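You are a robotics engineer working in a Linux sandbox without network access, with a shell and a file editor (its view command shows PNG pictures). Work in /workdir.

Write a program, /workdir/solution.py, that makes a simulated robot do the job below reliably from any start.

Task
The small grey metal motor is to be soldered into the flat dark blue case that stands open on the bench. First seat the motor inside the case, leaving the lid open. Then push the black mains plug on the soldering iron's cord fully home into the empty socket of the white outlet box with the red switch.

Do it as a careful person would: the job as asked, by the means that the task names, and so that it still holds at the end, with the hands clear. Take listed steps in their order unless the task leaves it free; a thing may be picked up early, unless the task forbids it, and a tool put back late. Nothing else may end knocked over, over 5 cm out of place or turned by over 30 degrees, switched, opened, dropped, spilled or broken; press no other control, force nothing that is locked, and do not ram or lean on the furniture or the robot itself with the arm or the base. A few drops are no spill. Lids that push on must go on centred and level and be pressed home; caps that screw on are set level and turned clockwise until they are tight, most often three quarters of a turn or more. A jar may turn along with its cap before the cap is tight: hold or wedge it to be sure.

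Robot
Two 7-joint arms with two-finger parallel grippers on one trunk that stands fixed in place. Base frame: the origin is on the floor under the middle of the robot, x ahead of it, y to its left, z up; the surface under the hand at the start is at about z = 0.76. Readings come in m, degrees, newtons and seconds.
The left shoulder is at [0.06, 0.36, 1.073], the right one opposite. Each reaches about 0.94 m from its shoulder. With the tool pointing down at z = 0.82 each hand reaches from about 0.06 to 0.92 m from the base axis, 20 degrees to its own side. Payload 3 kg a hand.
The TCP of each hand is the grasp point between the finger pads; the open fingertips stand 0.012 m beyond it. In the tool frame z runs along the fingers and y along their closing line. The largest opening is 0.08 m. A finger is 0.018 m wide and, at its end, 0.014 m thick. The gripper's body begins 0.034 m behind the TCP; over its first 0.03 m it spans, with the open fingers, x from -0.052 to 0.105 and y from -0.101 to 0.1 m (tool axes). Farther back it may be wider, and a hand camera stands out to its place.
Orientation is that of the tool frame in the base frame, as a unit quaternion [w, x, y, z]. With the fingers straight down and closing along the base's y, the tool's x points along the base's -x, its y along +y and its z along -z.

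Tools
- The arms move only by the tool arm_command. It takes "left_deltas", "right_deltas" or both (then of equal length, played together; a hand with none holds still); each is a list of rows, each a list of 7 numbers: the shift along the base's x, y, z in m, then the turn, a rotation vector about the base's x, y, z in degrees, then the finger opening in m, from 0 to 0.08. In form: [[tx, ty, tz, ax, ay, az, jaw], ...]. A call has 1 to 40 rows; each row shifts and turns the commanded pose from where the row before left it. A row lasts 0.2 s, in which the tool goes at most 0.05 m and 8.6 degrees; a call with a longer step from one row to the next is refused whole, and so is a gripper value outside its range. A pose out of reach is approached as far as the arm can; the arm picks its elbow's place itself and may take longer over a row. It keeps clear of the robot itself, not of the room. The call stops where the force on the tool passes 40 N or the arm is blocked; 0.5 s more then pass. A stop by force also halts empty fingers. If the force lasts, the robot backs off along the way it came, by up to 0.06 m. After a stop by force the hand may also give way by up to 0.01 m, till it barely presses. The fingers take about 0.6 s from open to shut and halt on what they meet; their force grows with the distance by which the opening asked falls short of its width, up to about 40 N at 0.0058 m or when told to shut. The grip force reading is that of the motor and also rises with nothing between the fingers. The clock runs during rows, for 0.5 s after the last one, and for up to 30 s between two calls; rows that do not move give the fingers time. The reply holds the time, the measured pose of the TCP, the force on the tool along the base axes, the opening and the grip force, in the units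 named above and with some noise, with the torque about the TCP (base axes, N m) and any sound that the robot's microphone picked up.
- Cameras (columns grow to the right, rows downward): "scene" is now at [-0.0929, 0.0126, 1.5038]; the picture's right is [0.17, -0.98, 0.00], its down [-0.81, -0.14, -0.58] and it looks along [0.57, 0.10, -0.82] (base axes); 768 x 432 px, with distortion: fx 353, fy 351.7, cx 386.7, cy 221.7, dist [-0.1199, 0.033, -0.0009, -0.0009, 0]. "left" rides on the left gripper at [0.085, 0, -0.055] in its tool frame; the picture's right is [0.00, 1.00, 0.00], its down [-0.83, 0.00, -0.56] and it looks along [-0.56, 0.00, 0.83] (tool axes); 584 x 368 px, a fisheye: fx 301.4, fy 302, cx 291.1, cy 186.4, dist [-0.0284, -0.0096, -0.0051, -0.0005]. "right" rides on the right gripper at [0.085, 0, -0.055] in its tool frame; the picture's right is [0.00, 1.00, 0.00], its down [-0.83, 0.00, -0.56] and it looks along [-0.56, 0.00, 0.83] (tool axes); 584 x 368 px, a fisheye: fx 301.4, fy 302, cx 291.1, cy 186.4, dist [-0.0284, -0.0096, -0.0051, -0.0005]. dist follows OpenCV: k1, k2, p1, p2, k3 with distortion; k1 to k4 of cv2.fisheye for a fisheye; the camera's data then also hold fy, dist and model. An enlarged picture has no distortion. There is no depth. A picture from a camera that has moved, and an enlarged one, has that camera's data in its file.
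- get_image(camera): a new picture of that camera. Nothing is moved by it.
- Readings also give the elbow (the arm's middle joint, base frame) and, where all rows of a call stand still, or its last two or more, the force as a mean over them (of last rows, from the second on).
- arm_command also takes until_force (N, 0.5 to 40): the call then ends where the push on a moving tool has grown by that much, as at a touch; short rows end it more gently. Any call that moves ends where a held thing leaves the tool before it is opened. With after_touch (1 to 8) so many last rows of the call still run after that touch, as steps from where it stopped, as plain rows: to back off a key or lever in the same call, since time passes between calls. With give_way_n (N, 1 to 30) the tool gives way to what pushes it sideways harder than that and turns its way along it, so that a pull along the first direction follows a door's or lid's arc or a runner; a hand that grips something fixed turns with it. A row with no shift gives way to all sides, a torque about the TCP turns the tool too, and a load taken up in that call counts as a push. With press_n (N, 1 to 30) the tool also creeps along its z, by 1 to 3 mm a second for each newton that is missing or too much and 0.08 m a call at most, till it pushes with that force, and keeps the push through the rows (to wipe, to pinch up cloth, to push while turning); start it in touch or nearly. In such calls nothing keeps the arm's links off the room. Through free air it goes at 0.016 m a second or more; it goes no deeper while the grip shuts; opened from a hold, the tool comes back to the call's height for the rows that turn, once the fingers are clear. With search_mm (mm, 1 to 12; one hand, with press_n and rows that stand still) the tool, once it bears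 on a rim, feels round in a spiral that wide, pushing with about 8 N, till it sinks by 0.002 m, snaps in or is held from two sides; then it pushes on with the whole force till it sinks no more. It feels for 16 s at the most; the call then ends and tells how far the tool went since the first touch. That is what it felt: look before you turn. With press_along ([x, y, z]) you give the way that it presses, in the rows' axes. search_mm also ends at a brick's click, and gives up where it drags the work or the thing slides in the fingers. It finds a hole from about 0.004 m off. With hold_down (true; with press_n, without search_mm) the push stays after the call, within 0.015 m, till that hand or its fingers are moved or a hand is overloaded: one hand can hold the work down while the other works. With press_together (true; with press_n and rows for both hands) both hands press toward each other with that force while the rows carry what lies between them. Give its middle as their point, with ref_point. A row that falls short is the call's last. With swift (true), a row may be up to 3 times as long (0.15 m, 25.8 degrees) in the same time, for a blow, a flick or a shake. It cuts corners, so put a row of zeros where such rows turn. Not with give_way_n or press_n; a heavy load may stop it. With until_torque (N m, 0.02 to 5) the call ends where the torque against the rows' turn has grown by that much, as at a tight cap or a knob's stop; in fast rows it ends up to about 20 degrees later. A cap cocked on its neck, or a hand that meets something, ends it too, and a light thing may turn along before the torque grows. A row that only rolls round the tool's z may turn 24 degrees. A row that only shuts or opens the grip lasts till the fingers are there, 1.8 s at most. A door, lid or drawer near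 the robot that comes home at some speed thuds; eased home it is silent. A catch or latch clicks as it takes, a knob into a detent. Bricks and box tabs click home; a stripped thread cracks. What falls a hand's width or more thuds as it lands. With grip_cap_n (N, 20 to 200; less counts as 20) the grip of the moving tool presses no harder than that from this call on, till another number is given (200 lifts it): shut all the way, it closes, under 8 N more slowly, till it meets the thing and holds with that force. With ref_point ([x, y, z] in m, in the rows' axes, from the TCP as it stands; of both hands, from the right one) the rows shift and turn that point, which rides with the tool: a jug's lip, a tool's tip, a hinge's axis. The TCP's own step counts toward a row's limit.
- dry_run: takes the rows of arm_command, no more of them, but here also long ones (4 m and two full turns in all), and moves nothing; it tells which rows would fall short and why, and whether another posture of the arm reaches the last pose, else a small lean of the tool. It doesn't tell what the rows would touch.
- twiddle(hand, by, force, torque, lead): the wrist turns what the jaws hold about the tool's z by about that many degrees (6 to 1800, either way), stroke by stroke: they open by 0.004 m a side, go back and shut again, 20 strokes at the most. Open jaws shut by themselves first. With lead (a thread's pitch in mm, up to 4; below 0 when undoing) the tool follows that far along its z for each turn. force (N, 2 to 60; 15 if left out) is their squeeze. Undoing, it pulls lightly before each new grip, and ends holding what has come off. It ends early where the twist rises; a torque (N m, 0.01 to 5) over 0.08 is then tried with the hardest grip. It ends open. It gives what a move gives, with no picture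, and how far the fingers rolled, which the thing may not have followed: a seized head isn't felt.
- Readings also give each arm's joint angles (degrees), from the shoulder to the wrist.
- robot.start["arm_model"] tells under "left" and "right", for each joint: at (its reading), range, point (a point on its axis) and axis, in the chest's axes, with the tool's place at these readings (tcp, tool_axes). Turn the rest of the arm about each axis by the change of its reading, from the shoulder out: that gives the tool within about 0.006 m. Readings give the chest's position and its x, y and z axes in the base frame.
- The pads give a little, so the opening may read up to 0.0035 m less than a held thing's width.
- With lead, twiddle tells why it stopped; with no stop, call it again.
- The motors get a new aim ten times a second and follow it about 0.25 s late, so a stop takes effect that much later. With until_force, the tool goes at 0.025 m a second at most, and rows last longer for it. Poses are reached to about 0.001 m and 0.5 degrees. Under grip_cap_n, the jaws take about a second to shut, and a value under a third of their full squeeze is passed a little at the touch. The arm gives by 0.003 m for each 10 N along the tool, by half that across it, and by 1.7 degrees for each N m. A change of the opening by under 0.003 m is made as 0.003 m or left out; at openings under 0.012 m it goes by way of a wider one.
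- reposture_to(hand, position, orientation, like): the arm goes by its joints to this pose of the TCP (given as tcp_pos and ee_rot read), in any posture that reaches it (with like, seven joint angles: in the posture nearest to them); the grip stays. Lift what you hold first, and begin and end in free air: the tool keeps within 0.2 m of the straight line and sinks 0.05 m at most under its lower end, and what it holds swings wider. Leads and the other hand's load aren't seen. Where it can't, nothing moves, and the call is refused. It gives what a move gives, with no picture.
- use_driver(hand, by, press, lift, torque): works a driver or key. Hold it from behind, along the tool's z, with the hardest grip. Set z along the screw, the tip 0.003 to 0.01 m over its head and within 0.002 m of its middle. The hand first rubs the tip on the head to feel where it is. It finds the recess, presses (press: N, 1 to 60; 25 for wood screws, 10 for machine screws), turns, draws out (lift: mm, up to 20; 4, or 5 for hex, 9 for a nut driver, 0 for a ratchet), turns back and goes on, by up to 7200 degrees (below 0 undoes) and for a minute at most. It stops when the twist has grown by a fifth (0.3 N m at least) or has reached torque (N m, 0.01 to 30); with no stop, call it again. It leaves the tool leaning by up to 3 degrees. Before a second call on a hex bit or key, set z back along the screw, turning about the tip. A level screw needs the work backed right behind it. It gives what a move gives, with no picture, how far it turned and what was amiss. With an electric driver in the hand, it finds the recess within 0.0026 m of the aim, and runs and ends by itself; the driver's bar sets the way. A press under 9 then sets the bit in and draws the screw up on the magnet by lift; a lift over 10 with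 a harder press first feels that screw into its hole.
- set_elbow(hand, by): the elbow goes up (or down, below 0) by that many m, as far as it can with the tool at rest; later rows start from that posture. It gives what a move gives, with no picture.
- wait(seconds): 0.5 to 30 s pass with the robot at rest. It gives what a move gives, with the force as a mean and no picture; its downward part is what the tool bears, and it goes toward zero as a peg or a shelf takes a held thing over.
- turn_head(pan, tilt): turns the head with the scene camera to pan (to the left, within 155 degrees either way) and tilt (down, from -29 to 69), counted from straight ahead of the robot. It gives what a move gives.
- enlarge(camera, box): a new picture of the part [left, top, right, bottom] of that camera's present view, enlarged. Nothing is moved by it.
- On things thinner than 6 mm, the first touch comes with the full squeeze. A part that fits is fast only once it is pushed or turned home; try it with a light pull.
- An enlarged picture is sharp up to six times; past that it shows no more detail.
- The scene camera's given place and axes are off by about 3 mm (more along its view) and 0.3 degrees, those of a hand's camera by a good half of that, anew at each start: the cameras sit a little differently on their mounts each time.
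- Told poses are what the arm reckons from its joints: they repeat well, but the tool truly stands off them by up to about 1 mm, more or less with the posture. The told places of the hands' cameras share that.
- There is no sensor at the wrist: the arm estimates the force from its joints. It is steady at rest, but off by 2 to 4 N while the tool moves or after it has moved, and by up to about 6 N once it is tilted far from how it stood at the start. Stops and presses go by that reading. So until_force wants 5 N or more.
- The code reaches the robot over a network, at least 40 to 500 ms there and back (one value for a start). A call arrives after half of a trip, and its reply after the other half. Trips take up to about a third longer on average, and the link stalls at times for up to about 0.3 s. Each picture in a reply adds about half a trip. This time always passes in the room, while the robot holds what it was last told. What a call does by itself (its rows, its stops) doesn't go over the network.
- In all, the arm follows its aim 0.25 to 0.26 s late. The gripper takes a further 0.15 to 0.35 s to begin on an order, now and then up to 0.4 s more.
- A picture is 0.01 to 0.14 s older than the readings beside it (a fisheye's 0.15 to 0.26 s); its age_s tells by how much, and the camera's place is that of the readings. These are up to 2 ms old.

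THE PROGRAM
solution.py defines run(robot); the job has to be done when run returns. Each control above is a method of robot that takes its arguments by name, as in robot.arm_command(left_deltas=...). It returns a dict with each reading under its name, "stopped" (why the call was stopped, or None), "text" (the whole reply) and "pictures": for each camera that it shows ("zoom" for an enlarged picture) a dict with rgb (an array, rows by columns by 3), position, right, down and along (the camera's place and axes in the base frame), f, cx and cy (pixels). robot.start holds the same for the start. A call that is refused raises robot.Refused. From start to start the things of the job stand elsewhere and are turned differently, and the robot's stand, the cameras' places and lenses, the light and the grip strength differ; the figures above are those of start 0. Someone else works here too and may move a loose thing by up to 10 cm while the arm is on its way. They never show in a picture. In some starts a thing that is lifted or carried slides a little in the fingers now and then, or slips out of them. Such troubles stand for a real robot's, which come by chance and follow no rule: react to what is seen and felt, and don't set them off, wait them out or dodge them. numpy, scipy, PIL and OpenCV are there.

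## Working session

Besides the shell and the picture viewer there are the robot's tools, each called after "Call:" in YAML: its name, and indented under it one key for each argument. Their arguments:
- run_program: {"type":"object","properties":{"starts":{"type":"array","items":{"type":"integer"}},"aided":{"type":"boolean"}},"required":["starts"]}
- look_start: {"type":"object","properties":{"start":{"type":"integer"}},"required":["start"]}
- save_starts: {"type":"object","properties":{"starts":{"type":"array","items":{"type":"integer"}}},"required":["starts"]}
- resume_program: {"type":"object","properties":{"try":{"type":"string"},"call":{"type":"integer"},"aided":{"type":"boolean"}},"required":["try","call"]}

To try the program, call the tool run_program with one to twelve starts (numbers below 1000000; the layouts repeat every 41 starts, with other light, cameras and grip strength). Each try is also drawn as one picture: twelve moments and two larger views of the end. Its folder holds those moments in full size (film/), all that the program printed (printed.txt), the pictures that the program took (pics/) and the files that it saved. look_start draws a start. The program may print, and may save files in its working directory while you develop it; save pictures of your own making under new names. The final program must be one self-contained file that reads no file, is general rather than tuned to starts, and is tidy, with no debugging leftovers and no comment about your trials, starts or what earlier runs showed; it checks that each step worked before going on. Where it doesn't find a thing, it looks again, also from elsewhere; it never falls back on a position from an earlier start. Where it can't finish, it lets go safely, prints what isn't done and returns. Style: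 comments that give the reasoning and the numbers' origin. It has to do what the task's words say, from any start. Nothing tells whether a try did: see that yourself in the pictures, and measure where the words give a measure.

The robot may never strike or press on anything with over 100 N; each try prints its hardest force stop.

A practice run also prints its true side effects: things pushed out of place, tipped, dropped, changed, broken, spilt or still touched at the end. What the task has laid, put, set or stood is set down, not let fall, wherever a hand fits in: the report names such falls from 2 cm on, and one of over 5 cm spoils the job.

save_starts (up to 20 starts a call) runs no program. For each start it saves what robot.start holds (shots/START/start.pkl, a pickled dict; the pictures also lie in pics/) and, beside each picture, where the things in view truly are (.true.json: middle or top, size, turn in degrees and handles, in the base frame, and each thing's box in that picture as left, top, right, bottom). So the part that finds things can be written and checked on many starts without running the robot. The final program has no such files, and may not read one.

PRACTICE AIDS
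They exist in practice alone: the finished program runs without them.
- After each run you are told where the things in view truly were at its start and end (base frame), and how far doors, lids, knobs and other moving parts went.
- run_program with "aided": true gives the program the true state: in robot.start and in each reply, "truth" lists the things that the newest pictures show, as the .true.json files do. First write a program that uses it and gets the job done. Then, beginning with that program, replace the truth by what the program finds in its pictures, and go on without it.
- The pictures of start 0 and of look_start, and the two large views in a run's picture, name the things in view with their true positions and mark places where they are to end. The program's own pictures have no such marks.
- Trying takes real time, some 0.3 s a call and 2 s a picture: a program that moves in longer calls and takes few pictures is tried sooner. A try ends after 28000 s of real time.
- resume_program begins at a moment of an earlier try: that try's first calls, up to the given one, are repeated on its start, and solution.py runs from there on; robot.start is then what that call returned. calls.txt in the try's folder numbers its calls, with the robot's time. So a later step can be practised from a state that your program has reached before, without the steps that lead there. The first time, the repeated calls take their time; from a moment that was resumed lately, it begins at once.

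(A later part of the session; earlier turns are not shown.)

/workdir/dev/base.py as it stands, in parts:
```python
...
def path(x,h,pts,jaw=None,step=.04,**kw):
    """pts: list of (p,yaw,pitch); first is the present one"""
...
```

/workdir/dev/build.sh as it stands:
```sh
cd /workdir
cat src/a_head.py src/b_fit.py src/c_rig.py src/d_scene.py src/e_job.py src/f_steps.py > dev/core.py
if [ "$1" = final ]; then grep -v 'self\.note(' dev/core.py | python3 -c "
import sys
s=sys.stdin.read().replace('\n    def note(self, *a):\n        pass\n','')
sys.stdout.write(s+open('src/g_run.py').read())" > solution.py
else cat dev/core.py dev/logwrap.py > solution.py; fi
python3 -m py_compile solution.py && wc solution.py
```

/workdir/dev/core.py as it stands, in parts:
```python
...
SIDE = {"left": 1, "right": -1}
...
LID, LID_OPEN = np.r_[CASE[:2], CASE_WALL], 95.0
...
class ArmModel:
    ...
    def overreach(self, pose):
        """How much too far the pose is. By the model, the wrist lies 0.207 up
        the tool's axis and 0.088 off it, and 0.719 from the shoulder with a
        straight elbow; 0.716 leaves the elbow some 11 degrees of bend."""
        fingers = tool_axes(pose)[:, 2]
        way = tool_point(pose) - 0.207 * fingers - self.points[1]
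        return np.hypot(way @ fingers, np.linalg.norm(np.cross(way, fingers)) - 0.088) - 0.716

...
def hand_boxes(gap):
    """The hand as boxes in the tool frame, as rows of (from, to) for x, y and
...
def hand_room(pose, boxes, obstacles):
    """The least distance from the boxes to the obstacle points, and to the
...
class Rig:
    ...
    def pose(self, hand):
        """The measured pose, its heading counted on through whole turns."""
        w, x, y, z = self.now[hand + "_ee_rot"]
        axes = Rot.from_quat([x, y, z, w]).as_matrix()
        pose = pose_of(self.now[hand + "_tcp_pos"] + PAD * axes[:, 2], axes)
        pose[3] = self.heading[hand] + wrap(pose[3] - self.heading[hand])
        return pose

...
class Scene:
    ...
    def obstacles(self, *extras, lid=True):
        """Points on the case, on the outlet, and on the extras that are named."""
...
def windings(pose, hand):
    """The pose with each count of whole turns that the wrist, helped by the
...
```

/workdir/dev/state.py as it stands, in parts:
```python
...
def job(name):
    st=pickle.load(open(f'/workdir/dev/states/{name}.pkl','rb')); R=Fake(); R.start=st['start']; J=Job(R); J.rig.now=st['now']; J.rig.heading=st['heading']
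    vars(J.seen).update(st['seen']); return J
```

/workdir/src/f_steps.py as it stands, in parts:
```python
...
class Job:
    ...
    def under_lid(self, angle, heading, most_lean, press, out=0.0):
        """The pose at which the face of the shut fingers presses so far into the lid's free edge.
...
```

```bash
cd /workdir; cat src/a_head.py; cat src/e_job.py
```

```text
"""Seat the motor in the open case, then push the iron's plug into the socket.

The things are found by colour and placed by fitting their outlines to
pictures from several cameras. Each move is first tried on a model of the arm,
because the light lid stands in the way and the socket lies at the very end of
the arm's reach: it is reached only with the fingers pitched forward. Where the
plug can't be picked up at that pitch, it is picked up more steeply and swung
upright in the fingers by pushing its pins against the outlet's front edge.

Lengths are in m, angles in degrees, forces in N, places in the base frame.
"""
import contextlib
import itertools
from collections import namedtuple

import cv2
import numpy as np
from scipy import ndimage
from scipy.spatial.transform import Rotation as Rot

BENCH = 0.76                # the bench top, as the task gives it
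UP = np.array([0.0, 0.0, 1.0])
SIDE = {"left": 1, "right": -1}

# Sizes of the things, measured from close pictures.
MOTOR_RADIUS, MOTOR_BODY, MOTOR_SHAFT = 0.0104, 0.026, 0.008
MOTOR = np.array([MOTOR_BODY, 2 * MOTOR_RADIUS, 2 * MOTOR_RADIUS])
CASE = np.array([0.078, 0.118, 0.017])      # the hinge runs along its -x edge
CASE_WALL, CASE_FLOOR = 0.002, 0.0045
LID, LID_OPEN = np.r_[CASE[:2], CASE_WALL], 95.0
PLUG = np.array([0.034, 0.034, 0.024])      # cord towards -x, pins down
PLUG_ROUNDING = 0.006
RELIEF_RADIUS, RELIEF_END = 0.0045, (-0.030, 0.0, 0.002)     # the cord's sleeve
PIN_LENGTH, PIN_SPACING, PIN_RADIUS = 0.019, 0.019, 0.002
TIPS = np.array([0.0, 0.0, -PLUG[2] / 2 - PIN_LENGTH])
PLATE_TOP = BENCH + 0.041   # the socket's flat face
PLATE_HALF = 0.042
SWITCH_OFFSET = 0.066       # from the socket's middle to the red switch
OUTLET, OUTLET_MIDDLE = np.array([0.09, 0.146, 0.03]), (0, -0.027, -0.026)      # from the socket

PAD = 0.004                 # the middle of the pads lies this far past the TCP


class Setback(Exception):
    """A step didn't work out; the caller lets go, looks again and retries."""


# --------------------------------------------------------------- geometry
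# A hand pose is (x, y, z, heading, pitch, roll) of the middle of the pads.
# With the fingers down, heading is the side where the hand's camera sits;
# pitch swings the fingertips to that side.

def other(hand):
    return "left" if hand == "right" else "right"


def turn(axes, angles):
    return Rot.from_euler(axes, angles, degrees=True).as_matrix()


def wrap(angle):
    return (angle + 180.0) % 360.0 - 180.0


def bearing(vector):
    return np.degrees(np.arctan2(vector[..., 1], vector[..., 0]))


def level(angle):
    """The level unit vector with that bearing."""
    return turn("z", angle)[..., 0]


def spacing(a, b):
    """The level distance between two places or poses."""
    return np.linalg.norm(a[:2] - b[:2])


def unit(vector):
    return vector / np.linalg.norm(vector, axis=-1, keepdims=True)


def tool_axes(pose):
    return turn("ZXY", pose[..., [3, 5, 4]] + [0, 180, 0])


def pitched(pitch):
    """The tool's axes at that pitch and heading 0."""
    return tool_axes(np.r_[0, 0, 0, 0, pitch, 0.0])


def tool_point(pose):
    return pose[..., :3] - PAD * tool_axes(pose)[..., 2]


def pose_of(point, axes):
    heading, roll, pitch = Rot.from_matrix(axes * [1, -1, -1]).as_euler("ZXY", degrees=True)
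    return np.r_[point, heading, -pitch, roll]


def shifted(pose, shift):
    return pose + np.r_[shift, 0, 0, 0]


def raised(pose, height):
    return shifted(pose, UP * max(0.0, height - pose[2]))


def upright(pose):
    return np.r_[pose[:4], 0, 0]


def sample(route, step, angle):
    """Poses along a route (or a batch of routes), its first one left out."""
    poses = []
    for a, b in zip(route, route[1:]):
        change = b - a
        count = max(1, np.linalg.norm(change[..., :3], axis=-1).max() / step,
                    np.linalg.norm(change[..., 3:], axis=-1).max() / angle)
        poses += list(np.linspace(a, b, int(np.ceil(count)) + 1)[1:])
    return np.array(poses)


def corners(size, middle=(0, 0, 0)):
    return np.array(list(itertools.product((-0.5, 0.5), repeat=3))) * size + middle


def box_skin(size, step=0.007):
    """Points on the faces of a box round the origin."""
    lines = [np.linspace(-1, 1, max(2, int(side / step) + 1)) for side in size]
    grid = np.stack(np.meshgrid(*lines), -1).reshape(-1, 3)
    return grid[np.abs(grid).max(1) == 1] * size / 2


def on_case(case, points):
    """From the case's frame to the base frame; a case is (x, y, yaw, lid)."""
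    return points @ turn("z", case[2]).T + [case[0], case[1], BENCH]


def off_case(case, points):
    """How far the points lie outside the case's walls, seen from above."""
    local = (points[..., :2] - case[:2]) @ turn("z", case[2])[:2, :2]
    return (np.abs(local) - CASE[:2] / 2).max(-1)


def on_lid(case, points):
    """The same from a frame in the middle of the lid."""
    from_hinge = points + [CASE[0] / 2, 0, CASE_WALL / 2]
    return on_case(case, from_hinge @ turn("y", -case[3]).T + [-CASE[0] / 2, 0, CASE[2]])


def wall_skin(case):
    tray = box_skin(CASE)
    return on_case(case, tray[(np.abs(tray[:, :2]) > CASE[:2] / 2 - 1e-6).any(1)] + UP * CASE[2] / 2)


def lid_skin(case):
    return on_lid(case, box_skin(LID))


def thing_axes(thing):
    """The motor and the plug are (x, y, z, yaw, roll, tilt) of the middle of
    the body. Tilt lifts the motor's shaft, and swings the pins away from the cord."""
    return turn("ZXY", thing[..., 3:] * [1, 1, -1])


# ------------------------------------------------------- the arm as a model

class ArmModel:
    """Kinematics from robot.start["arm_model"], for many postures at once."""

    def __init__(self, model, chest, side):
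        self.side = side
        self.zero = np.array(model["at"])
        self.low, self.high = np.array(model["range"]).T + [[3], [-3]]      # 3 degrees to spare
        self.low[3] = 31        # the elbow is straight, and useless, at 27
        self.points = np.array(model["point"]) + chest
        self.axes = unit(np.array(model["axis"]))
        self.tcp = np.array(model["tcp"]) + chest
        self.tool = Rot.from_matrix(np.array(model["tool_axes"]).T).as_matrix()

    def forward(self, joints):
        """The TCP, the tool's axes, and each joint's point and axis."""
        spin, shift = np.tile(np.eye(3), (len(joints), 1, 1)), np.zeros((len(joints), 3))
        points, axes = [], []
        for j, angle in enumerate(np.radians(joints - self.zero).T):
            points.append(spin @ self.points[j] + shift)
            axes.append(spin @ self.axes[j])
            link = Rot.from_rotvec(axes[j] * angle[:, None])
            spin = link.as_matrix() @ spin
            shift = link.apply(shift - points[j]) + points[j]
        return spin @ self.tcp + shift, spin @ self.tool, np.stack(points, 1), np.stack(axes, 1)

    def follow(self, joints, poses):
        """Postures for the poses by least joint motion, as the robot moves,
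        and what is left of the way (a radian counts as 0.3 m)."""
        goal, goal_axes = tool_point(poses), tool_axes(poses)
        for _ in range(6):
            tcp, tool, points, axes = self.forward(joints)
            error = np.c_[goal - tcp, 0.3 * Rot.from_matrix(goal_axes @ tool.swapaxes(1, 2)).as_rotvec()]
            miss = np.linalg.norm(error, axis=1)
            if miss.max() < 3e-4:
                break
            effect = np.concatenate([np.cross(axes, tcp[:, None] - points), 0.3 * axes], 2)
            for _ in range(2):      # the second time without joints at their stops
                normal = effect.swapaxes(1, 2) @ effect + 1e-4 * np.eye(6)
                step = np.degrees(effect @ np.linalg.solve(normal, error[..., None]))[..., 0]
                stuck = np.where(step < 0, joints <= self.low, joints >= self.high)
                effect = effect * ~stuck[..., None]
            step /= np.maximum(1, np.abs(step).max(1, keepdims=True) / 20)
            joints = np.clip(joints + step, self.low, self.high)
        return joints, miss

    def posture(self, pose):
        """The posture in which the arm arrives at the pose from its start posture."""
        joints, start = self.zero[None], pose_of(self.tcp, self.tool)
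        start[3] = 180 * self.side
        for step in sample([start, self.drawn_in(upright(raised(pose, 0.95))), pose], 0.04, 15):
            joints, _ = self.follow(joints, step[None])
        return joints[0]

    def overreach(self, pose):
        """How much too far the pose is. By the model, the wrist lies 0.207 up
        the tool's axis and 0.088 off it, and 0.719 from the shoulder with a
        straight elbow; 0.716 leaves the elbow some 11 degrees of bend."""
        fingers = tool_axes(pose)[:, 2]
        way = tool_point(pose) - 0.207 * fingers - self.points[1]
        return np.hypot(way @ fingers, np.linalg.norm(np.cross(way, fingers)) - 0.088) - 0.716

    def drawn_in(self, pose):
        """The pose, drawn towards the shoulder until it is easy to reach."""
        inward = unit((self.points[1] - pose[:3]) * [1, 1, 0])
        return shifted(pose, inward * max(0.0, self.overreach(pose) + 0.025))

    def wrist_balls(self, joints):
        """Middles of balls of radius WRIST that cover the wrist and the forearm,
        which bulges towards the other arm."""
        tcp, tool, points, axes = self.forward(joints)
        wrist, inward, back = points[:, 5], -self.side * axes[:, 5], axes[:, 4]
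        back = back * np.sign(back[0] @ (points[0, 3] - wrist[0]))
        balls = [wrist + a * inward + b * back for a, b in
                 ((0, 0), (0.04, 0), (0.08, 0), (0.075, 0.07), (0.04, 0.15), (0, 0.23))]
        balls += [tcp - d * tool[..., 2] for d in (0.145, 0.18, 0.215)]
        return np.stack(balls, 1)


WRIST = 0.058           # measured from pictures of the arm


def hand_boxes(gap):
    """The hand as boxes in the tool frame, as rows of (from, to) for x, y and
    z: measured from pictures that one hand took of the other."""
    boxes = [(-0.019, 0.019, -0.104, 0.104, -0.050, -0.033),    # the body
             (-0.027, 0.027, -0.104, 0.104, -0.075, -0.050),
             (-0.032, 0.032, -0.104, 0.104, -0.155, -0.075),
             (-0.053, -0.027, -0.018, 0.018, -0.086, -0.043),   # its connector
             (0.072, 0.113, -0.016, 0.016, -0.085, -0.045),     # the camera
             (0.030, 0.080, -0.008, 0.008, -0.100, -0.068)]     # its bracket
    for half, inner, outer, z0, z1 in ((0.011, 0.011, 0.027, -0.036, -0.014),
                                       (0.010, 0.008, 0.021, -0.014, -0.006),
                                       (0.009, 0.000, 0.014, -0.006, 0.013)):
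        boxes += [(-half, half, gap / 2 + inner, gap / 2 + outer, z0, z1),
                  (-half, half, -gap / 2 - outer, -gap / 2 - inner, z0, z1)]
    return np.array(boxes).reshape(-1, 3, 2)


AMPLE = 0.03            # more room than this makes no difference
BRUSHING = -0.005       # the model of the wrist is about that much too large
OUT_OF_REACH = -1       # the room on a route that the arm can't follow


def hand_room(pose, boxes, obstacles):
    """The least distance from the boxes to the obstacle points, and to the
    bench for all but the fingers."""
    middles, halves = boxes.mean(2), (boxes[..., 1] - boxes[..., 0]) / 2
    axes, tcp = tool_axes(pose), tool_point(pose)
    heights = tcp[2] + middles @ axes[2] - halves @ np.abs(axes[2]) - BENCH
    room = min(AMPLE, heights[:6].min())
    local = (obstacles - tcp) @ axes
    local = local[((local > boxes[..., 0].min(0) - AMPLE) & (local < boxes[..., 1].max(0) + AMPLE)).all(1)]
    if len(local):
        outside = np.abs(local[:, None] - middles) - halves
        room = min(room, (np.linalg.norm(outside.clip(0), axis=2) + outside.max(2).clip(None, 0)).min())
    return room


def try_routes(model, joints, routes, boxes, obstacles):
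    """End postures of the routes, and the least room along each. All routes
    have the same number of waypoints, and each has its own boxes."""
    routes = np.array(routes)
    joints = np.broadcast_to(joints, (len(routes), 7))
    room = np.full(len(routes), AMPLE)
    tall = obstacles[obstacles[:, 2] > BENCH + 0.03][::3]
    for poses in sample(routes.swapaxes(0, 1), 0.02, 10):
        joints, miss = model.follow(joints, poses)
        room[miss > 0.002] = OUT_OF_REACH
        balls = model.wrist_balls(joints)
        for i in np.flatnonzero(room > BRUSHING):
            low = balls[i][balls[i][:, 2] < tall[:, 2].max(initial=0) + WRIST + AMPLE]
            if len(low):
                room[i] = min(room[i], np.linalg.norm(low[:, None] - tall, axis=2).min() - WRIST)
            room[i] = min(room[i], hand_room(poses[i], boxes[i], obstacles))
    return joints, room


# ---------------------------------------------------------------- planning

# A leg is a route, the boxes that travel along it, and the room it must have.
# A plan's first leg leads over the thing, its second down to it and up again.
# One that only moves the thing aside tells at what pitch to let it go.
Leg = namedtuple("Leg", "route boxes least")
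Plan = namedtuple("Plan", "cost hand opening legs grasp aside", defaults=[None])
OutletWay = namedtuple("OutletWay", "waiting arc before route")
CLOSE, CLEAR = 0.002, 0.010     # least room next to a thing, and on the way
HOVER = BENCH + 0.15            # the fingertips then pass 4 cm over the lid
CARRY = BENCH + 0.13            # lower, as a thing may slip out
SKIM = BENCH + 0.055            # for the motor, which would bounce far; over all but the lid
PITCHES = (-30, -20, -10, 0, 15, 30, 45)        # further back, the camera meets the bench
MOTOR_AHEAD = 0.004             # pads off the motor's middle: more room at the lid

# A box in the tool frame round each thing, however it is held, and the gaps that
# the fingers may read on it: its widths, less the 3.5 mm that the pads give.
LOADS = {"motor": np.array([[(-0.022, 0.022), (-0.012, 0.012), (-0.010, 0.020)]]),
         "plug": np.array([[(-0.035, 0.035), (-0.018, 0.018), (-0.015, 0.040)]])}
GAPS = {"motor": (0.017, 0.036), "plug": (0.031, 0.0368)}
# The plug gets the full grip. The motor is light and round, and might shoot out of a hard one.
GRIPS = {"motor": 20, "plug": 200}


def windings(pose, hand):
    """The pose with each count of whole turns that the wrist, helped by the
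    arm, might manage; the model has the last word."""
    for turns in range(-2, 3):
        heading = wrap(pose[3]) + 360 * turns
        if -110 < heading * SIDE[hand] < 310:
            yield np.r_[pose[:3], heading, pose[4:]]


def apart(pose, goal):
    """How far two poses differ, 5 degrees counting as 0.01 m."""
    return np.linalg.norm((pose - goal) * [1, 1, 1, 0.002, 0.002, 0.002])


def tightness(room):
    """The cost of passing close by: nothing from 15 mm on, 1 at a touch."""
    return max(0.0, 1 - room / 0.015)


def way_out(pose, boxes, obstacles, case):
    """The best of a few ways out of a grasp: its room, and two shifts from the
    pose. The first keeps the thing between the fingers until they are past it.
    Leaning away from the lid is preferred near it, as that keeps the cord off it."""
    lid, (_, across, along) = lid_skin(case), tool_axes(pose).T
    away = pose[:3] - lid[np.linalg.norm(lid - pose[:3], axis=1).argmin()]
    ways = [UP, -along, unit(UP + 0.45 * unit(away * [1, 1, 0]))]
    if np.linalg.norm(away) < 0.08:
        ways.reverse()
    choices = []
    for rank, way in enumerate(ways):
        free = 0.03 * unit(way - (way @ across) * across)
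        shifts = [0 * free, free / 2, free, free + 0.02 * way, free + 0.04 * way, free + 0.06 * way]
        room = min(hand_room(shifted(pose, shift), boxes, obstacles) for shift in shifts)
        choices.append((min(room, 0.015) - 0.001 * rank, room, free, shifts[-1]))
    return max(choices, key=lambda choice: choice[0])[1:]


def pad_lift(pitch):
    """How high the pads' middle must be for the lowest corner of the 18 mm
    pads to stay 3 mm over what the thing lies on."""
    angle = np.radians(abs(pitch))
    return 0.009 * (np.cos(angle) + np.sin(angle)) + 0.003


def held_as(tips, pitch):
    """The hold on an upright plug whose tips lie there from the pads."""
    return Held(pitched(pitch).T @ tips, pitch)


def swung(held, pitch):
    """The hold after the plug has swung between the pads to that pitch."""
    return Held(turn("y", held.pitch - pitch) @ held.tips, pitch)
```

```bash
cd /workdir; cat src/c_rig.py; cat dev/state.py; cat dev/logwrap.py
```

```text
# --------------------------------------------------------------- the robot

class Rig:
    """The robot's controls in terms of poses and routes."""

    def __init__(self, robot):
        self.robot = robot
        self.now = robot.start
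        chest = np.array(robot.start["chest position"])
        self.models = {h: ArmModel(robot.start["arm_model"][h], chest, side) for h, side in SIDE.items()}
        self.heading = {h: 180.0 * side for h, side in SIDE.items()}
        self.jaw = dict.fromkeys(SIDE, 0.08)
        self.aim = {h: self.pose(h) for h in SIDE}       # the commanded poses
        self.snapped = False

    def call(self, control, **arguments):
        try:
            reply = getattr(self.robot, control)(**arguments)
        except self.robot.Refused as refusal:
            raise Setback(f"{control} was refused: {refusal}") from None
        if "left_tcp_pos" in reply:
            self.now = reply
        self.snapped |= "snap" in reply["text"]
        return reply

    def pose(self, hand):
        """The measured pose, its heading counted on through whole turns."""
        w, x, y, z = self.now[hand + "_ee_rot"]
        axes = Rot.from_quat([x, y, z, w]).as_matrix()
        pose = pose_of(self.now[hand + "_tcp_pos"] + PAD * axes[:, 2], axes)
        pose[3] = self.heading[hand] + wrap(pose[3] - self.heading[hand])
        return pose

    def joints(self, hand):
        return np.array(self.now[hand + "_joint angles"])

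    def load(self, hand):
        """The force on the tool and the torque about the TCP, as two rows."""
        return np.array([self.now[hand + "_contact_force"], self.now[hand + "_moment"]])

    def gap(self, hand):
        return self.now[hand + "_finger_gap"]

    def rows(self, hand, poses):
        axes = tool_axes(poses)
        turns = np.degrees(Rot.from_matrix(axes[1:] @ axes[:-1].swapaxes(1, 2)).as_rotvec())
        return np.c_[np.diff(tool_point(poses), axis=0), turns, np.full(len(turns), self.jaw[hand])].tolist()

    def move(self, hand, route, speed=0.2, touch=None):
        """Follow the route from the measured pose, which also takes out what the
        last move fell short. With touch (N), stop at a contact and say so. A row
        lasts 0.2 s and may turn 8.6 degrees; a call takes 40 of them."""
        route = [self.pose(hand), *route]
        poses = np.r_[[route[0]], sample(route, 0.2 * speed, min(7.0, 60 * speed))]
        for first in range(0, len(poses) - 1, 40):
            part = poses[first:first + 41]
            limit = {"until_force": touch} if touch else {}
            reply = self.call("arm_command", **{hand + "_deltas": self.rows(hand, part)}, **limit)
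            self.heading[hand] = (part[:, 3].min() + part[:, 3].max()) / 2
            reached = self.pose(hand)
            self.heading[hand], self.aim[hand] = reached[3], reached
            if touch and "as much as was asked" in (reply["stopped"] or ""):
                return True
            if reply["stopped"]:
                raise Setback(reply["stopped"])
            if np.linalg.norm((reached - part[-1]) * [1, 1, 1, 0.003, 0.003, 0.003]) > 0.02:
                raise Setback("the hand fell short of its goal")
        return False

    def settle(self, hand, pose):
        """Go to the pose, and correct until it is met within half a millimetre."""
        for _ in range(3):
            self.move(hand, [pose, pose], speed=0.04)
            if np.linalg.norm((self.pose(hand) - pose)[:3]) < 0.0005:
                break

    def nudge(self, hand, change):
        """Change the commanded pose slowly, in contact, and wait for the force."""
        goal = self.aim[hand] + change
        poses = np.r_[[self.aim[hand]], sample([self.aim[hand], goal], 0.003, 1.0), [goal, goal]]
        reply = self.call("arm_command", **{hand + "_deltas": self.rows(hand, poses)})
        self.aim[hand] = self.pose(hand) if reply["stopped"] else goal

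    def unload(self, hand):
        """Take the commanded pose back to where the hand is. A hand that lets
        go while it presses would leap onto what lies under it."""
        for _ in range(3):
            give = self.pose(hand) - self.aim[hand]
            if np.linalg.norm(give[:3]) < 0.0015:
                break
            self.nudge(hand, give)

    def grip(self, hand, opening, force=200):
        self.jaw[hand] = opening
        self.call("arm_command", **{hand + "_deltas": [[0] * 6 + [opening]]}, grip_cap_n=force)
        return self.gap(hand)

    def swing(self, hand, pose):
        """Go to a pose by the joints, which also unwinds the arm."""
        x, y, z, w = Rot.from_matrix(tool_axes(pose)).as_quat()
        self.call("reposture_to", hand=hand, position=tool_point(pose).tolist(), orientation=[w, x, y, z],
                  like=self.models[hand].posture(pose).tolist())
        self.heading[hand], self.aim[hand] = pose[3], pose

    def can_follow(self, hand, route):
        """The robot's own word on a route; it also knows where its body is."""
        route = [self.pose(hand), *route]
        poses = np.r_[[route[0]], sample(route, 0.3, 45)]
        reply = self.call("dry_run", **{hand + "_deltas": self.rows(hand, poses)[:40]})
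        return "would fall short" not in reply["text"]

    def picture(self, camera):
        return self.call("get_image", camera=camera)["pictures"][camera]


import sys,pickle,numpy as np
G={}; exec(compile(open('/workdir/dev/core.py').read(),'core','exec'),G); globals().update({k:v for k,v in G.items() if not k.startswith('__')})
class Fake:
    class Refused(Exception): pass
    def dry_run(s,**k): return {'text':''}
def job(name):
    st=pickle.load(open(f'/workdir/dev/states/{name}.pkl','rb')); R=Fake(); R.start=st['start']; J=Job(R); J.rig.now=st['now']; J.rig.heading=st['heading']
    vars(J.seen).update(st['seen']); return J
import pickle, time, traceback
T={}; LOG=open('log.txt','w'); REC=open('rec.pkl','wb'); T0=time.process_time()
def log(*a): print(*a,file=LOG,flush=True)
def r4(x,n=4): return np.round(np.asarray(x,float),n).tolist()
def brief(n):
    t=T.get(n); return t and (t['centre'],t.get('yaw'),t.get('tilt'))
def _pack(r):
    d=dict(r); d['pictures']={k:{**p,'rgb':cv2.imencode('.png',np.asarray(p['rgb']),[cv2.IMWRITE_PNG_COMPRESSION,1])[1]} for k,p in (r.get('pictures') or {}).items()}
    return d
_call=Rig.call
def _c(self,control,**kw):
    try: r=_call(self,control,**kw)
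    except Setback as e:
        pickle.dump((control,kw,str(e)),REC); REC.flush(); log('!! refused',e); raise
    self.ncalls=getattr(self,'ncalls',0)+1
    pickle.dump((control,kw,_pack(r)),REC); REC.flush()
    for t in r.get('truth',[]) or []: T[t['name']]=t
    tx=r['text']
    if control in('arm_command','reposture_to'):
        h=kw.get('hand') or ('left' if 'left_deltas' in kw else 'right')
        log(self.ncalls,r['clock'],h[0],self.pose(h)[:3].round(4),self.pose(h)[3:].round(1),self.load(h)[0],self.gap(h),'M',brief('small motor'),'P',brief('soldering iron plug'),'C',(brief('flat bit case') or (0,0))[:2],T.get('bit case lid',{}).get('now'),(r['stopped'] or '')[:40])
    if control!='dry_run' and ((r.get('stopped') and 'as much as' not in r['stopped']) or 'leant' in tx or 'out of reach' in tx or 'thud' in tx):
        log('!!',self.ncalls,control,[l[:150] for l in tx.split('\n') if not l.startswith(('left_','right_','chest','head','clock')) and 'joints allow' not in l])
    return r
Rig.call=_c
def err(thing,p):
    if p is None: return 'NONE'
    try:
        if thing=='case':
            c=T['flat bit case']; return f"{r4((p[:2]-c['centre'][:2])*1e3,1)} yaw {wrap(p[2]-c['yaw']):.1f} lid {p[3]:.1f}/{T.get('bit case lid',{}).get('now',95)}"
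        if thing=='motor':
            m=T['small motor']; return f"{r4((p[:3]+thing_axes(p)[:,0]*.004-m['centre'])*1e3,1)} yaw {wrap(p[3]-m['yaw']):.1f} tilt {p[5]:.0f}/{m.get('tilt')}"
        if thing=='plug':
            t=T['soldering iron plug']; ax=thing_axes(p); return f"{r4((p[:3]-ax[:,2]*.0095-t['centre'])*1e3,1)} yaw {wrap(p[3]-t['yaw']-90):.1f} tilt {p[4]:.0f},{p[5]:.0f}/{t.get('tilt')}"
        if thing=='socket':
            return f"{r4((p[:3]-np.r_[T['socket']['centre'][:2],PLATE_TOP])*1e3,1)} yaw {p[3]:.1f}"
    except KeyError: return str(r4(p,3))
def wrapm(cls,name,after):
    f=getattr(cls,name)
    def g(s,*a,**k):
        t=time.process_time()
        try: r=f(s,*a,**k)
        except Setback as e:
            log('#',name,[x for x in a if isinstance(x,str)],'SETBACK',e); raise
        m=after(s,r,*a,**k)
        if m: log('#',name,m,f'{time.process_time()-t:.1f}s')
        return r
    setattr(cls,name,g)
wrapm(Scene,'find_socket',lambda s,r:err('socket',s.socket))
wrapm(Scene,'best_fit',lambda s,r,thing,st,shots,w:f"{thing} at {r4(r.pose[:3],3)} match {r.match:.2f} seen {r.seen:.3f} n{len(shots)} err {err(thing,r.pose)}")
wrapm(Scene,'survey',lambda s,r,**k:f"missing {r} socket {err('socket',s.socket)} | M {err('motor',s.motor)} | P {err('plug',s.plug)} | clutter {len(s.clutter)} cord {len(s.cord)}")
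wrapm(Scene,'plug_at_hand',lambda s,r,*a:f"{err('plug',r)} match {LASTFIT[0].match:.2f} seen {LASTFIT[0].seen:.3f}")
wrapm(Scene,'held_plug',lambda s,r,*a:f"tips {r4(r.tips*1e3,1)} pitch {r.pitch:.1f} socket {err('socket',s.socket)}")
wrapm(Scene,'plug_depth',lambda s,r,*a:f"{r*1e3:.1f} true {(.823-T['soldering iron plug']['centre'][2])*1e3 if T else 0:.1f}")
wrapm(Scene,'look_closely',lambda s,r,*a:None)
wrapm(Scene,'confirm',lambda s,r,*a:None)
LASTFIT=[None]; FITS=[]
_fit=fit
def fit(*a,**k):
    r=_fit(*a,**k); FITS.append(r); LASTFIT[0]=max(FITS[-14:],key=Fit.worth); del FITS[:-20]; return r
_refit=Scene.refit
def _rf(s,thing,pose,shots,windows):
    r=_refit(s,thing,pose,shots,windows)
    if len(shots)==1:
        sh=np.concatenate(convex_parts(thing,np.array([pose,r.pose])),1); log('#  check',thing,f"match {r.match:.2f} seen {r.seen:.3f} shift {np.linalg.norm(sh[1]-sh[0],axis=1).mean()*1e3:.1f} known-err {err(thing,pose)}")
    return r
Scene.refit=_rf
def _note(s,what,hand,*a):
    log('  ',what,*[np.round(np.asarray(x,float),4) for x in a])
    if what=='pushed': print(what,T and T['soldering iron plug']['centre'][2],a[0],end='; ')
Job.note=_note
wrapm(Job,'choose',lambda s,p,*a:p and f'{p.hand} {p.cost:.2f} {p.opening} {p.grasp is not None and p.grasp[3:5].round()} {p.legs[-1].route[-1][3:5].round()} aside {p.aside}' or 'none')
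for _n in ('seat_motor','plug_in','open_lid','set_down','survey'): wrapm(Job,_n,lambda s,r,*a:'ended')
def run(robot):
    global J
    pickle.dump(('start',{},_pack(robot.start)),REC)
    for t in robot.start.get('truth',[]): T[t['name']]=t
    try:
        J=Job(robot); J.work()
    except Exception:
        log(traceback.format_exc()); print('CRASH',traceback.format_exc()[-400:])
    log('cpu',round(time.process_time()-T0)); 
```

```bash
cd /workdir; bash dev/build.sh; cat > /tmp/c2.py <<'E'
import sys,os,time; sys.path.insert(0,'/workdir/dev')
from state import *
names=sorted((n[:-4] for n in os.listdir('/workdir/dev/states') if n.startswith('p_')),key=lambda n:int(n.split('start')[1])%41)
for n in names:
    L=int(n.split('start')[1])%41
    if L not in (9,23,34): continue
    J=job(n); ang=12; J.seen.case=case=np.r_[J.seen.case[:3],ang]
    print(n,case.round(3),'socket',J.seen.socket.round(3))
    obs=J.seen.obstacles("plug",lid=False)
    for hand,aside,lean in itertools.product(SIDE,(180,0),(50,35,15)):
        for heading in [pose[3] for pose in windings(np.r_[0, 0, 0, case[2] + aside, 0, 0], hand)]:
            angles, presses = np.linspace(case[3], LID_OPEN, 7), (-0.001, 0.002, 0.002, 0.002, 0.002, 0.001, 0)
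            arc = [J.under_lid(angle, heading, lean, press) for angle, press in zip(angles, presses)]
            before = J.under_lid(case[3], heading, lean, -0.004, 0.03)
            after = J.under_lid(LID_OPEN - 10, heading, lean, 0, 0.05)
            m=J.rig.models[hand]
            P=[before,*arc,after]
            print(hand,round(heading),lean,'reach',[round(m.overreach(p)*1e3) for p in P],'room',[round(hand_room(p,hand_boxes(0),obs)*1e3) for p in P])
E
python3 /tmp/c2.py
```

```text
  1894  12277 101491 solution.py
p_020_start9 [7.10000e-01 7.00000e-02 3.72612e+02 1.20000e+01] socket [ 0.885  0.036  0.801 -0.037]
left 193 50 reach [139, 111, 101, 59, 3, -55, -107, -121, -106] room [1, -1, 16, 30, 30, 30, 30, 30, 30]
left 193 35 reach [90, 63, 53, 42, 3, -55, -107, -121, -106] room [12, 5, 17, 30, 30, 30, 30, 30, 30]
left 193 15 reach [24, -3, -13, -22, -34, -55, -107, -121, -106] room [30, 8, 21, 30, 30, 30, 30, 30, 30]
left 13 50 reach [74, 46, 37, 26, 3, -55, -107, -121, -106] room [12, 3, 8, 17, 30, 30, 30, 30, 30]
left 13 35 reach [74, 46, 37, 26, 3, -55, -107, -121, -106] room [12, 3, 8, 17, 30, 30, 30, 30, 30]
left 13 15 reach [24, -3, -13, -22, -34, -55, -107, -121, -106] room [30, 8, 21, 30, 30, 30, 30, 30, 30]
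right -167 50 reach [234, 204, 193, 147, 84, 18, -42, -59, -41] room [1, -1, 16, 30, 30, 30, 30, 30, 30]
right -167 35 reach [181, 150, 140, 128, 84, 18, -42, -59, -41] room [12, 5, 17, 30, 30, 30, 30, 30, 30]
right -167 15 reach [106, 76, 66, 55, 42, 18, -42, -59, -41] room [30, 8, 21, 30, 30, 30, 30, 30, 30]
right 13 50 reach [162, 132, 121, 110, 84, 18, -42, -59, -41] room [12, 3, 8, 17, 30, 30, 30, 30, 30]
right 13 35 reach [162, 132, 121, 110, 84, 18, -42, -59, -41] room [12, 3, 8, 17, 30, 30, 30, 30, 30]
right 13 15 reach [106, 76, 66, 55, 42, 18, -42, -59, -41] room [30, 8, 21, 30, 30, 30, 30, 30, 30]
p_024_start64 [8.0100e-01 5.0000e-02 6.6217e+01 1.2000e+01] socket [ 0.939  0.09   0.801 -0.052]
left 246 50 reach [51, 43, 37, 23, 9, 1, -1, -1, 0] room [10, 2, 16, 30, 30, 30, 30, 30, 30]
left 246 35 reach [34, 27, 22, 19, 9, 1, -1, -1, 0] room [23, 5, 17, 30, 30, 30, 30, 30, 30]
left 246 15 reach [16, 11, 8, 6, 4, 1, -1, -1, 0] room [30, 8, 21, 30, 30, 30, 30, 30, 30]
left 66 50 reach [29, 22, 18, 15, 9, 1, -1, -1, 0] room [20, 6, 18, 30, 30, 30, 30, 30, 30]
left 66 35 reach [29, 22, 18, 15, 9, 1, -1, -1, 0] room [20, 6, 18, 30, 30, 30, 30, 30, 30]
left 66 15 reach [16, 11, 8, 6, 4, 1, -1, -1, 0] room [30, 8, 21, 30, 30, 30, 30, 30, 30]
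right -114 50 reach [269, 242, 232, 192, 136, 79, 28, 14, 29] room [10, 2, 16, 30, 30, 30, 30, 30, 30]
right -114 35 reach [222, 195, 186, 175, 136, 79, 28, 14, 29] room [23, 5, 17, 30, 30, 30, 30, 30, 30]
right -114 15 reach [157, 130, 121, 112, 100, 79, 28, 14, 29] room [30, 8, 21, 30, 30, 30, 30, 30, 30]
right -294 50 reach [206, 179, 170, 159, 136, 79, 28, 14, 29] room [20, 6, 18, 30, 30, 30, 30, 30, 30]
right 66 50 reach [206, 179, 170, 159, 136, 79, 28, 14, 29] room [20, 6, 18, 30, 30, 30, 30, 30, 30]
right -294 35 reach [206, 179, 170, 159, 136, 79, 28, 14, 29] room [20, 6, 18, 30, 30, 30, 30, 30, 30]
right 66 35 reach [206, 179, 170, 159, 136, 79, 28, 14, 29] room [20, 6, 18, 30, 30, 30, 30, 30, 30]
right -294 15 reach [157, 130, 121, 112, 100, 79, 28, 14, 29] room [30, 8, 21, 30, 30, 30, 30, 30, 30]
right 66 15 reach [157, 130, 121, 112, 100, 79, 28, 14, 29] room [30, 8, 21, 30, 30, 30, 30, 30, 30]
p_032_start75 [7.48000e-01 1.30000e-01 2.96012e+02 1.20000e+01] socket [ 0.936  0.089  0.801 -0.134]
left 116 50 reach [130, 104, 94, 56, 5, -46, -92, -104, -91] room [10, 2, 16, 30, 30, 30, 30, 30, 30]
left 116 35 reach [85, 60, 51, 41, 5, -46, -92, -104, -91] room [23, 5, 17, 30, 30, 30, 30, 30, 30]
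left 116 15 reach [25, 0, -8, -17, -28, -46, -92, -104, -91] room [30, 8, 21, 30, 30, 30, 30, 30, 30]
left -64 50 reach [70, 45, 36, 26, 5, -46, -92, -104, -91] room [20, 6, 18, 30, 30, 30, 30, 30, 30]
left 296 50 reach [70, 45, 36, 26, 5, -46, -92, -104, -91] room [20, 6, 18, 30, 30, 30, 30, 30, 30]
left -64 35 reach [70, 45, 36, 26, 5, -46, -92, -104, -91] room [20, 6, 18, 30, 30, 30, 30, 30, 30]
left 296 35 reach [70, 45, 36, 26, 5, -46, -92, -104, -91] room [20, 6, 18, 30, 30, 30, 30, 30, 30]
left -64 15 reach [25, 0, -8, -17, -28, -46, -92, -104, -91] room [30, 8, 21, 30, 30, 30, 30, 30, 30]
left 296 15 reach [25, 0, -8, -17, -28, -46, -92, -104, -91] room [30, 8, 21, 30, 30, 30, 30, 30, 30]
right -244 50 reach [48, 46, 42, 35, 32, 35, 44, 48, 45] room [10, 2, 16, 30, 30, 30, 30, 30, 30]
right -244 35 reach [38, 37, 35, 33, 32, 35, 44, 48, 45] room [23, 5, 17, 30, 30, 30, 30, 30, 30]
right -244 15 reach [33, 34, 33, 33, 33, 35, 44, 48, 45] room [30, 8, 21, 30, 30, 30, 30, 30, 30]
right -64 50 reach [36, 36, 34, 32, 32, 35, 44, 48, 45] room [20, 6, 18, 30, 30, 30, 30, 30, 30]
right -64 35 reach [36, 36, 34, 32, 32, 35, 44, 48, 45] room [20, 6, 18, 30, 30, 30, 30, 30, 30]
right -64 15 reach [33, 34, 33, 33, 33, 35, 44, 48, 45] room [30, 8, 21, 30, 30, 30, 30, 30, 30]
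p_032_start34 [7.53000e-01 1.34000e-01 2.96016e+02 1.20000e+01] socket [ 0.938  0.092  0.801 -0.119]
left 116 50 reach [133, 107, 97, 59, 9, -43, -88, -100, -86] room [10, 2, 16, 30, 30, 30, 30, 30, 30]
left 116 35 reach [89, 63, 54, 44, 9, -43, -88, -100, -86] room [23, 5, 17, 30, 30, 30, 30, 30, 30]
left 116 15 reach [28, 4, -5, -13, -24, -43, -88, -100, -86] room [30, 8, 21, 30, 30, 30, 30, 30, 30]
left -64 50 reach [73, 48, 39, 30, 9, -43, -88, -100, -86] room [20, 6, 18, 30, 30, 30, 30, 30, 30]
left 296 50 reach [73, 48, 39, 30, 9, -43, -88, -100, -86] room [20, 6, 18, 30, 30, 30, 30, 30, 30]
left -64 35 reach [73, 48, 39, 30, 9, -43, -88, -100, -86] room [20, 6, 18, 30, 30, 30, 30, 30, 30]
left 296 35 reach [73, 48, 39, 30, 9, -43, -88, -100, -86] room [20, 6, 18, 30, 30, 30, 30, 30, 30]
left -64 15 reach [28, 4, -5, -13, -24, -43, -88, -100, -86] room [30, 8, 21, 30, 30, 30, 30, 30, 30]
left 296 15 reach [28, 4, -5, -13, -24, -43, -88, -100, -86] room [30, 8, 21, 30, 30, 30, 30, 30, 30]
right -244 50 reach [54, 52, 48, 41, 38, 42, 51, 54, 52] room [10, 2, 16, 30, 30, 30, 30, 30, 30]
right -244 35 reach [45, 44, 41, 40, 38, 42, 51, 54, 52] room [23, 5, 17, 30, 30, 30, 30, 30, 30]
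right -244 15 reach [39, 41, 40, 39, 40, 42, 51, 54, 52] room [30, 8, 21, 30, 30, 30, 30, 30, 30]
right -64 50 reach [43, 42, 40, 39, 38, 42, 51, 54, 52] room [20, 6, 18, 30, 30, 30, 30, 30, 30]
right -64 35 reach [43, 42, 40, 39, 38, 42, 51, 54, 52] room [20, 6, 18, 30, 30, 30, 30, 30, 30]
right -64 15 reach [39, 41, 40, 39, 40, 42, 51, 54, 52] room [30, 8, 21, 30, 30, 30, 30, 30, 30]
p_032_start116 [7.49000e-01 1.33000e-01 2.95779e+02 1.20000e+01] socket [ 0.932  0.09   0.801 -0.174]
left 116 50 reach [128, 103, 93, 55, 4, -47, -92, -104, -91] room [10, 2, 16, 30, 30, 30, 30, 30, 30]
left 116 35 reach [84, 59, 50, 40, 4, -47, -92, -104, -91] room [23, 5, 17, 30, 30, 30, 30, 30, 30]
left 116 15 reach [24, 0, -9, -18, -28, -47, -92, -104, -91] room [30, 8, 21, 30, 30, 30, 30, 30, 30]
left -64 50 reach [69, 44, 35, 26, 4, -47, -92, -104, -91] room [20, 6, 18, 30, 30, 30, 30, 30, 30]
left 296 50 reach [69, 44, 35, 26, 4, -47, -92, -104, -91] room [20, 6, 18, 30, 30, 30, 30, 30, 30]
left -64 35 reach [69, 44, 35, 26, 4, -47, -92, -104, -91] room [20, 6, 18, 30, 30, 30, 30, 30, 30]
left 296 35 reach [69, 44, 35, 26, 4, -47, -92, -104, -91] room [20, 6, 18, 30, 30, 30, 30, 30, 30]
left -64 15 reach [24, 0, -9, -18, -28, -47, -92, -104, -91] room [30, 8, 21, 30, 30, 30, 30, 30, 30]
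left 296 15 reach [24, 0, -9, -18, -28, -47, -92, -104, -91] room [30, 8, 21, 30, 30, 30, 30, 30, 30]
right -244 50 reach [48, 46, 43, 36, 33, 37, 46, 50, 47] room [10, 2, 16, 30, 30, 30, 30, 30, 30]
right -244 35 reach [39, 39, 36, 35, 33, 37, 46, 50, 47] room [23, 5, 17, 30, 30, 30, 30, 30, 30]
right -244 15 reach [34, 36, 35, 34, 35, 37, 46, 50, 47] room [30, 8, 21, 30, 30, 30, 30, 30, 30]
right -64 50 reach [37, 37, 35, 34, 33, 37, 46, 50, 47] room [20, 6, 18, 30, 30, 30, 30, 30, 30]
right -64 35 reach [37, 37, 35, 34, 33, 37, 46, 50, 47] room [20, 6, 18, 30, 30, 30, 30, 30, 30]
right -64 15 reach [34, 36, 35, 34, 35, 37, 46, 50, 47] room [30, 8, 21, 30, 30, 30, 30, 30, 30]
```

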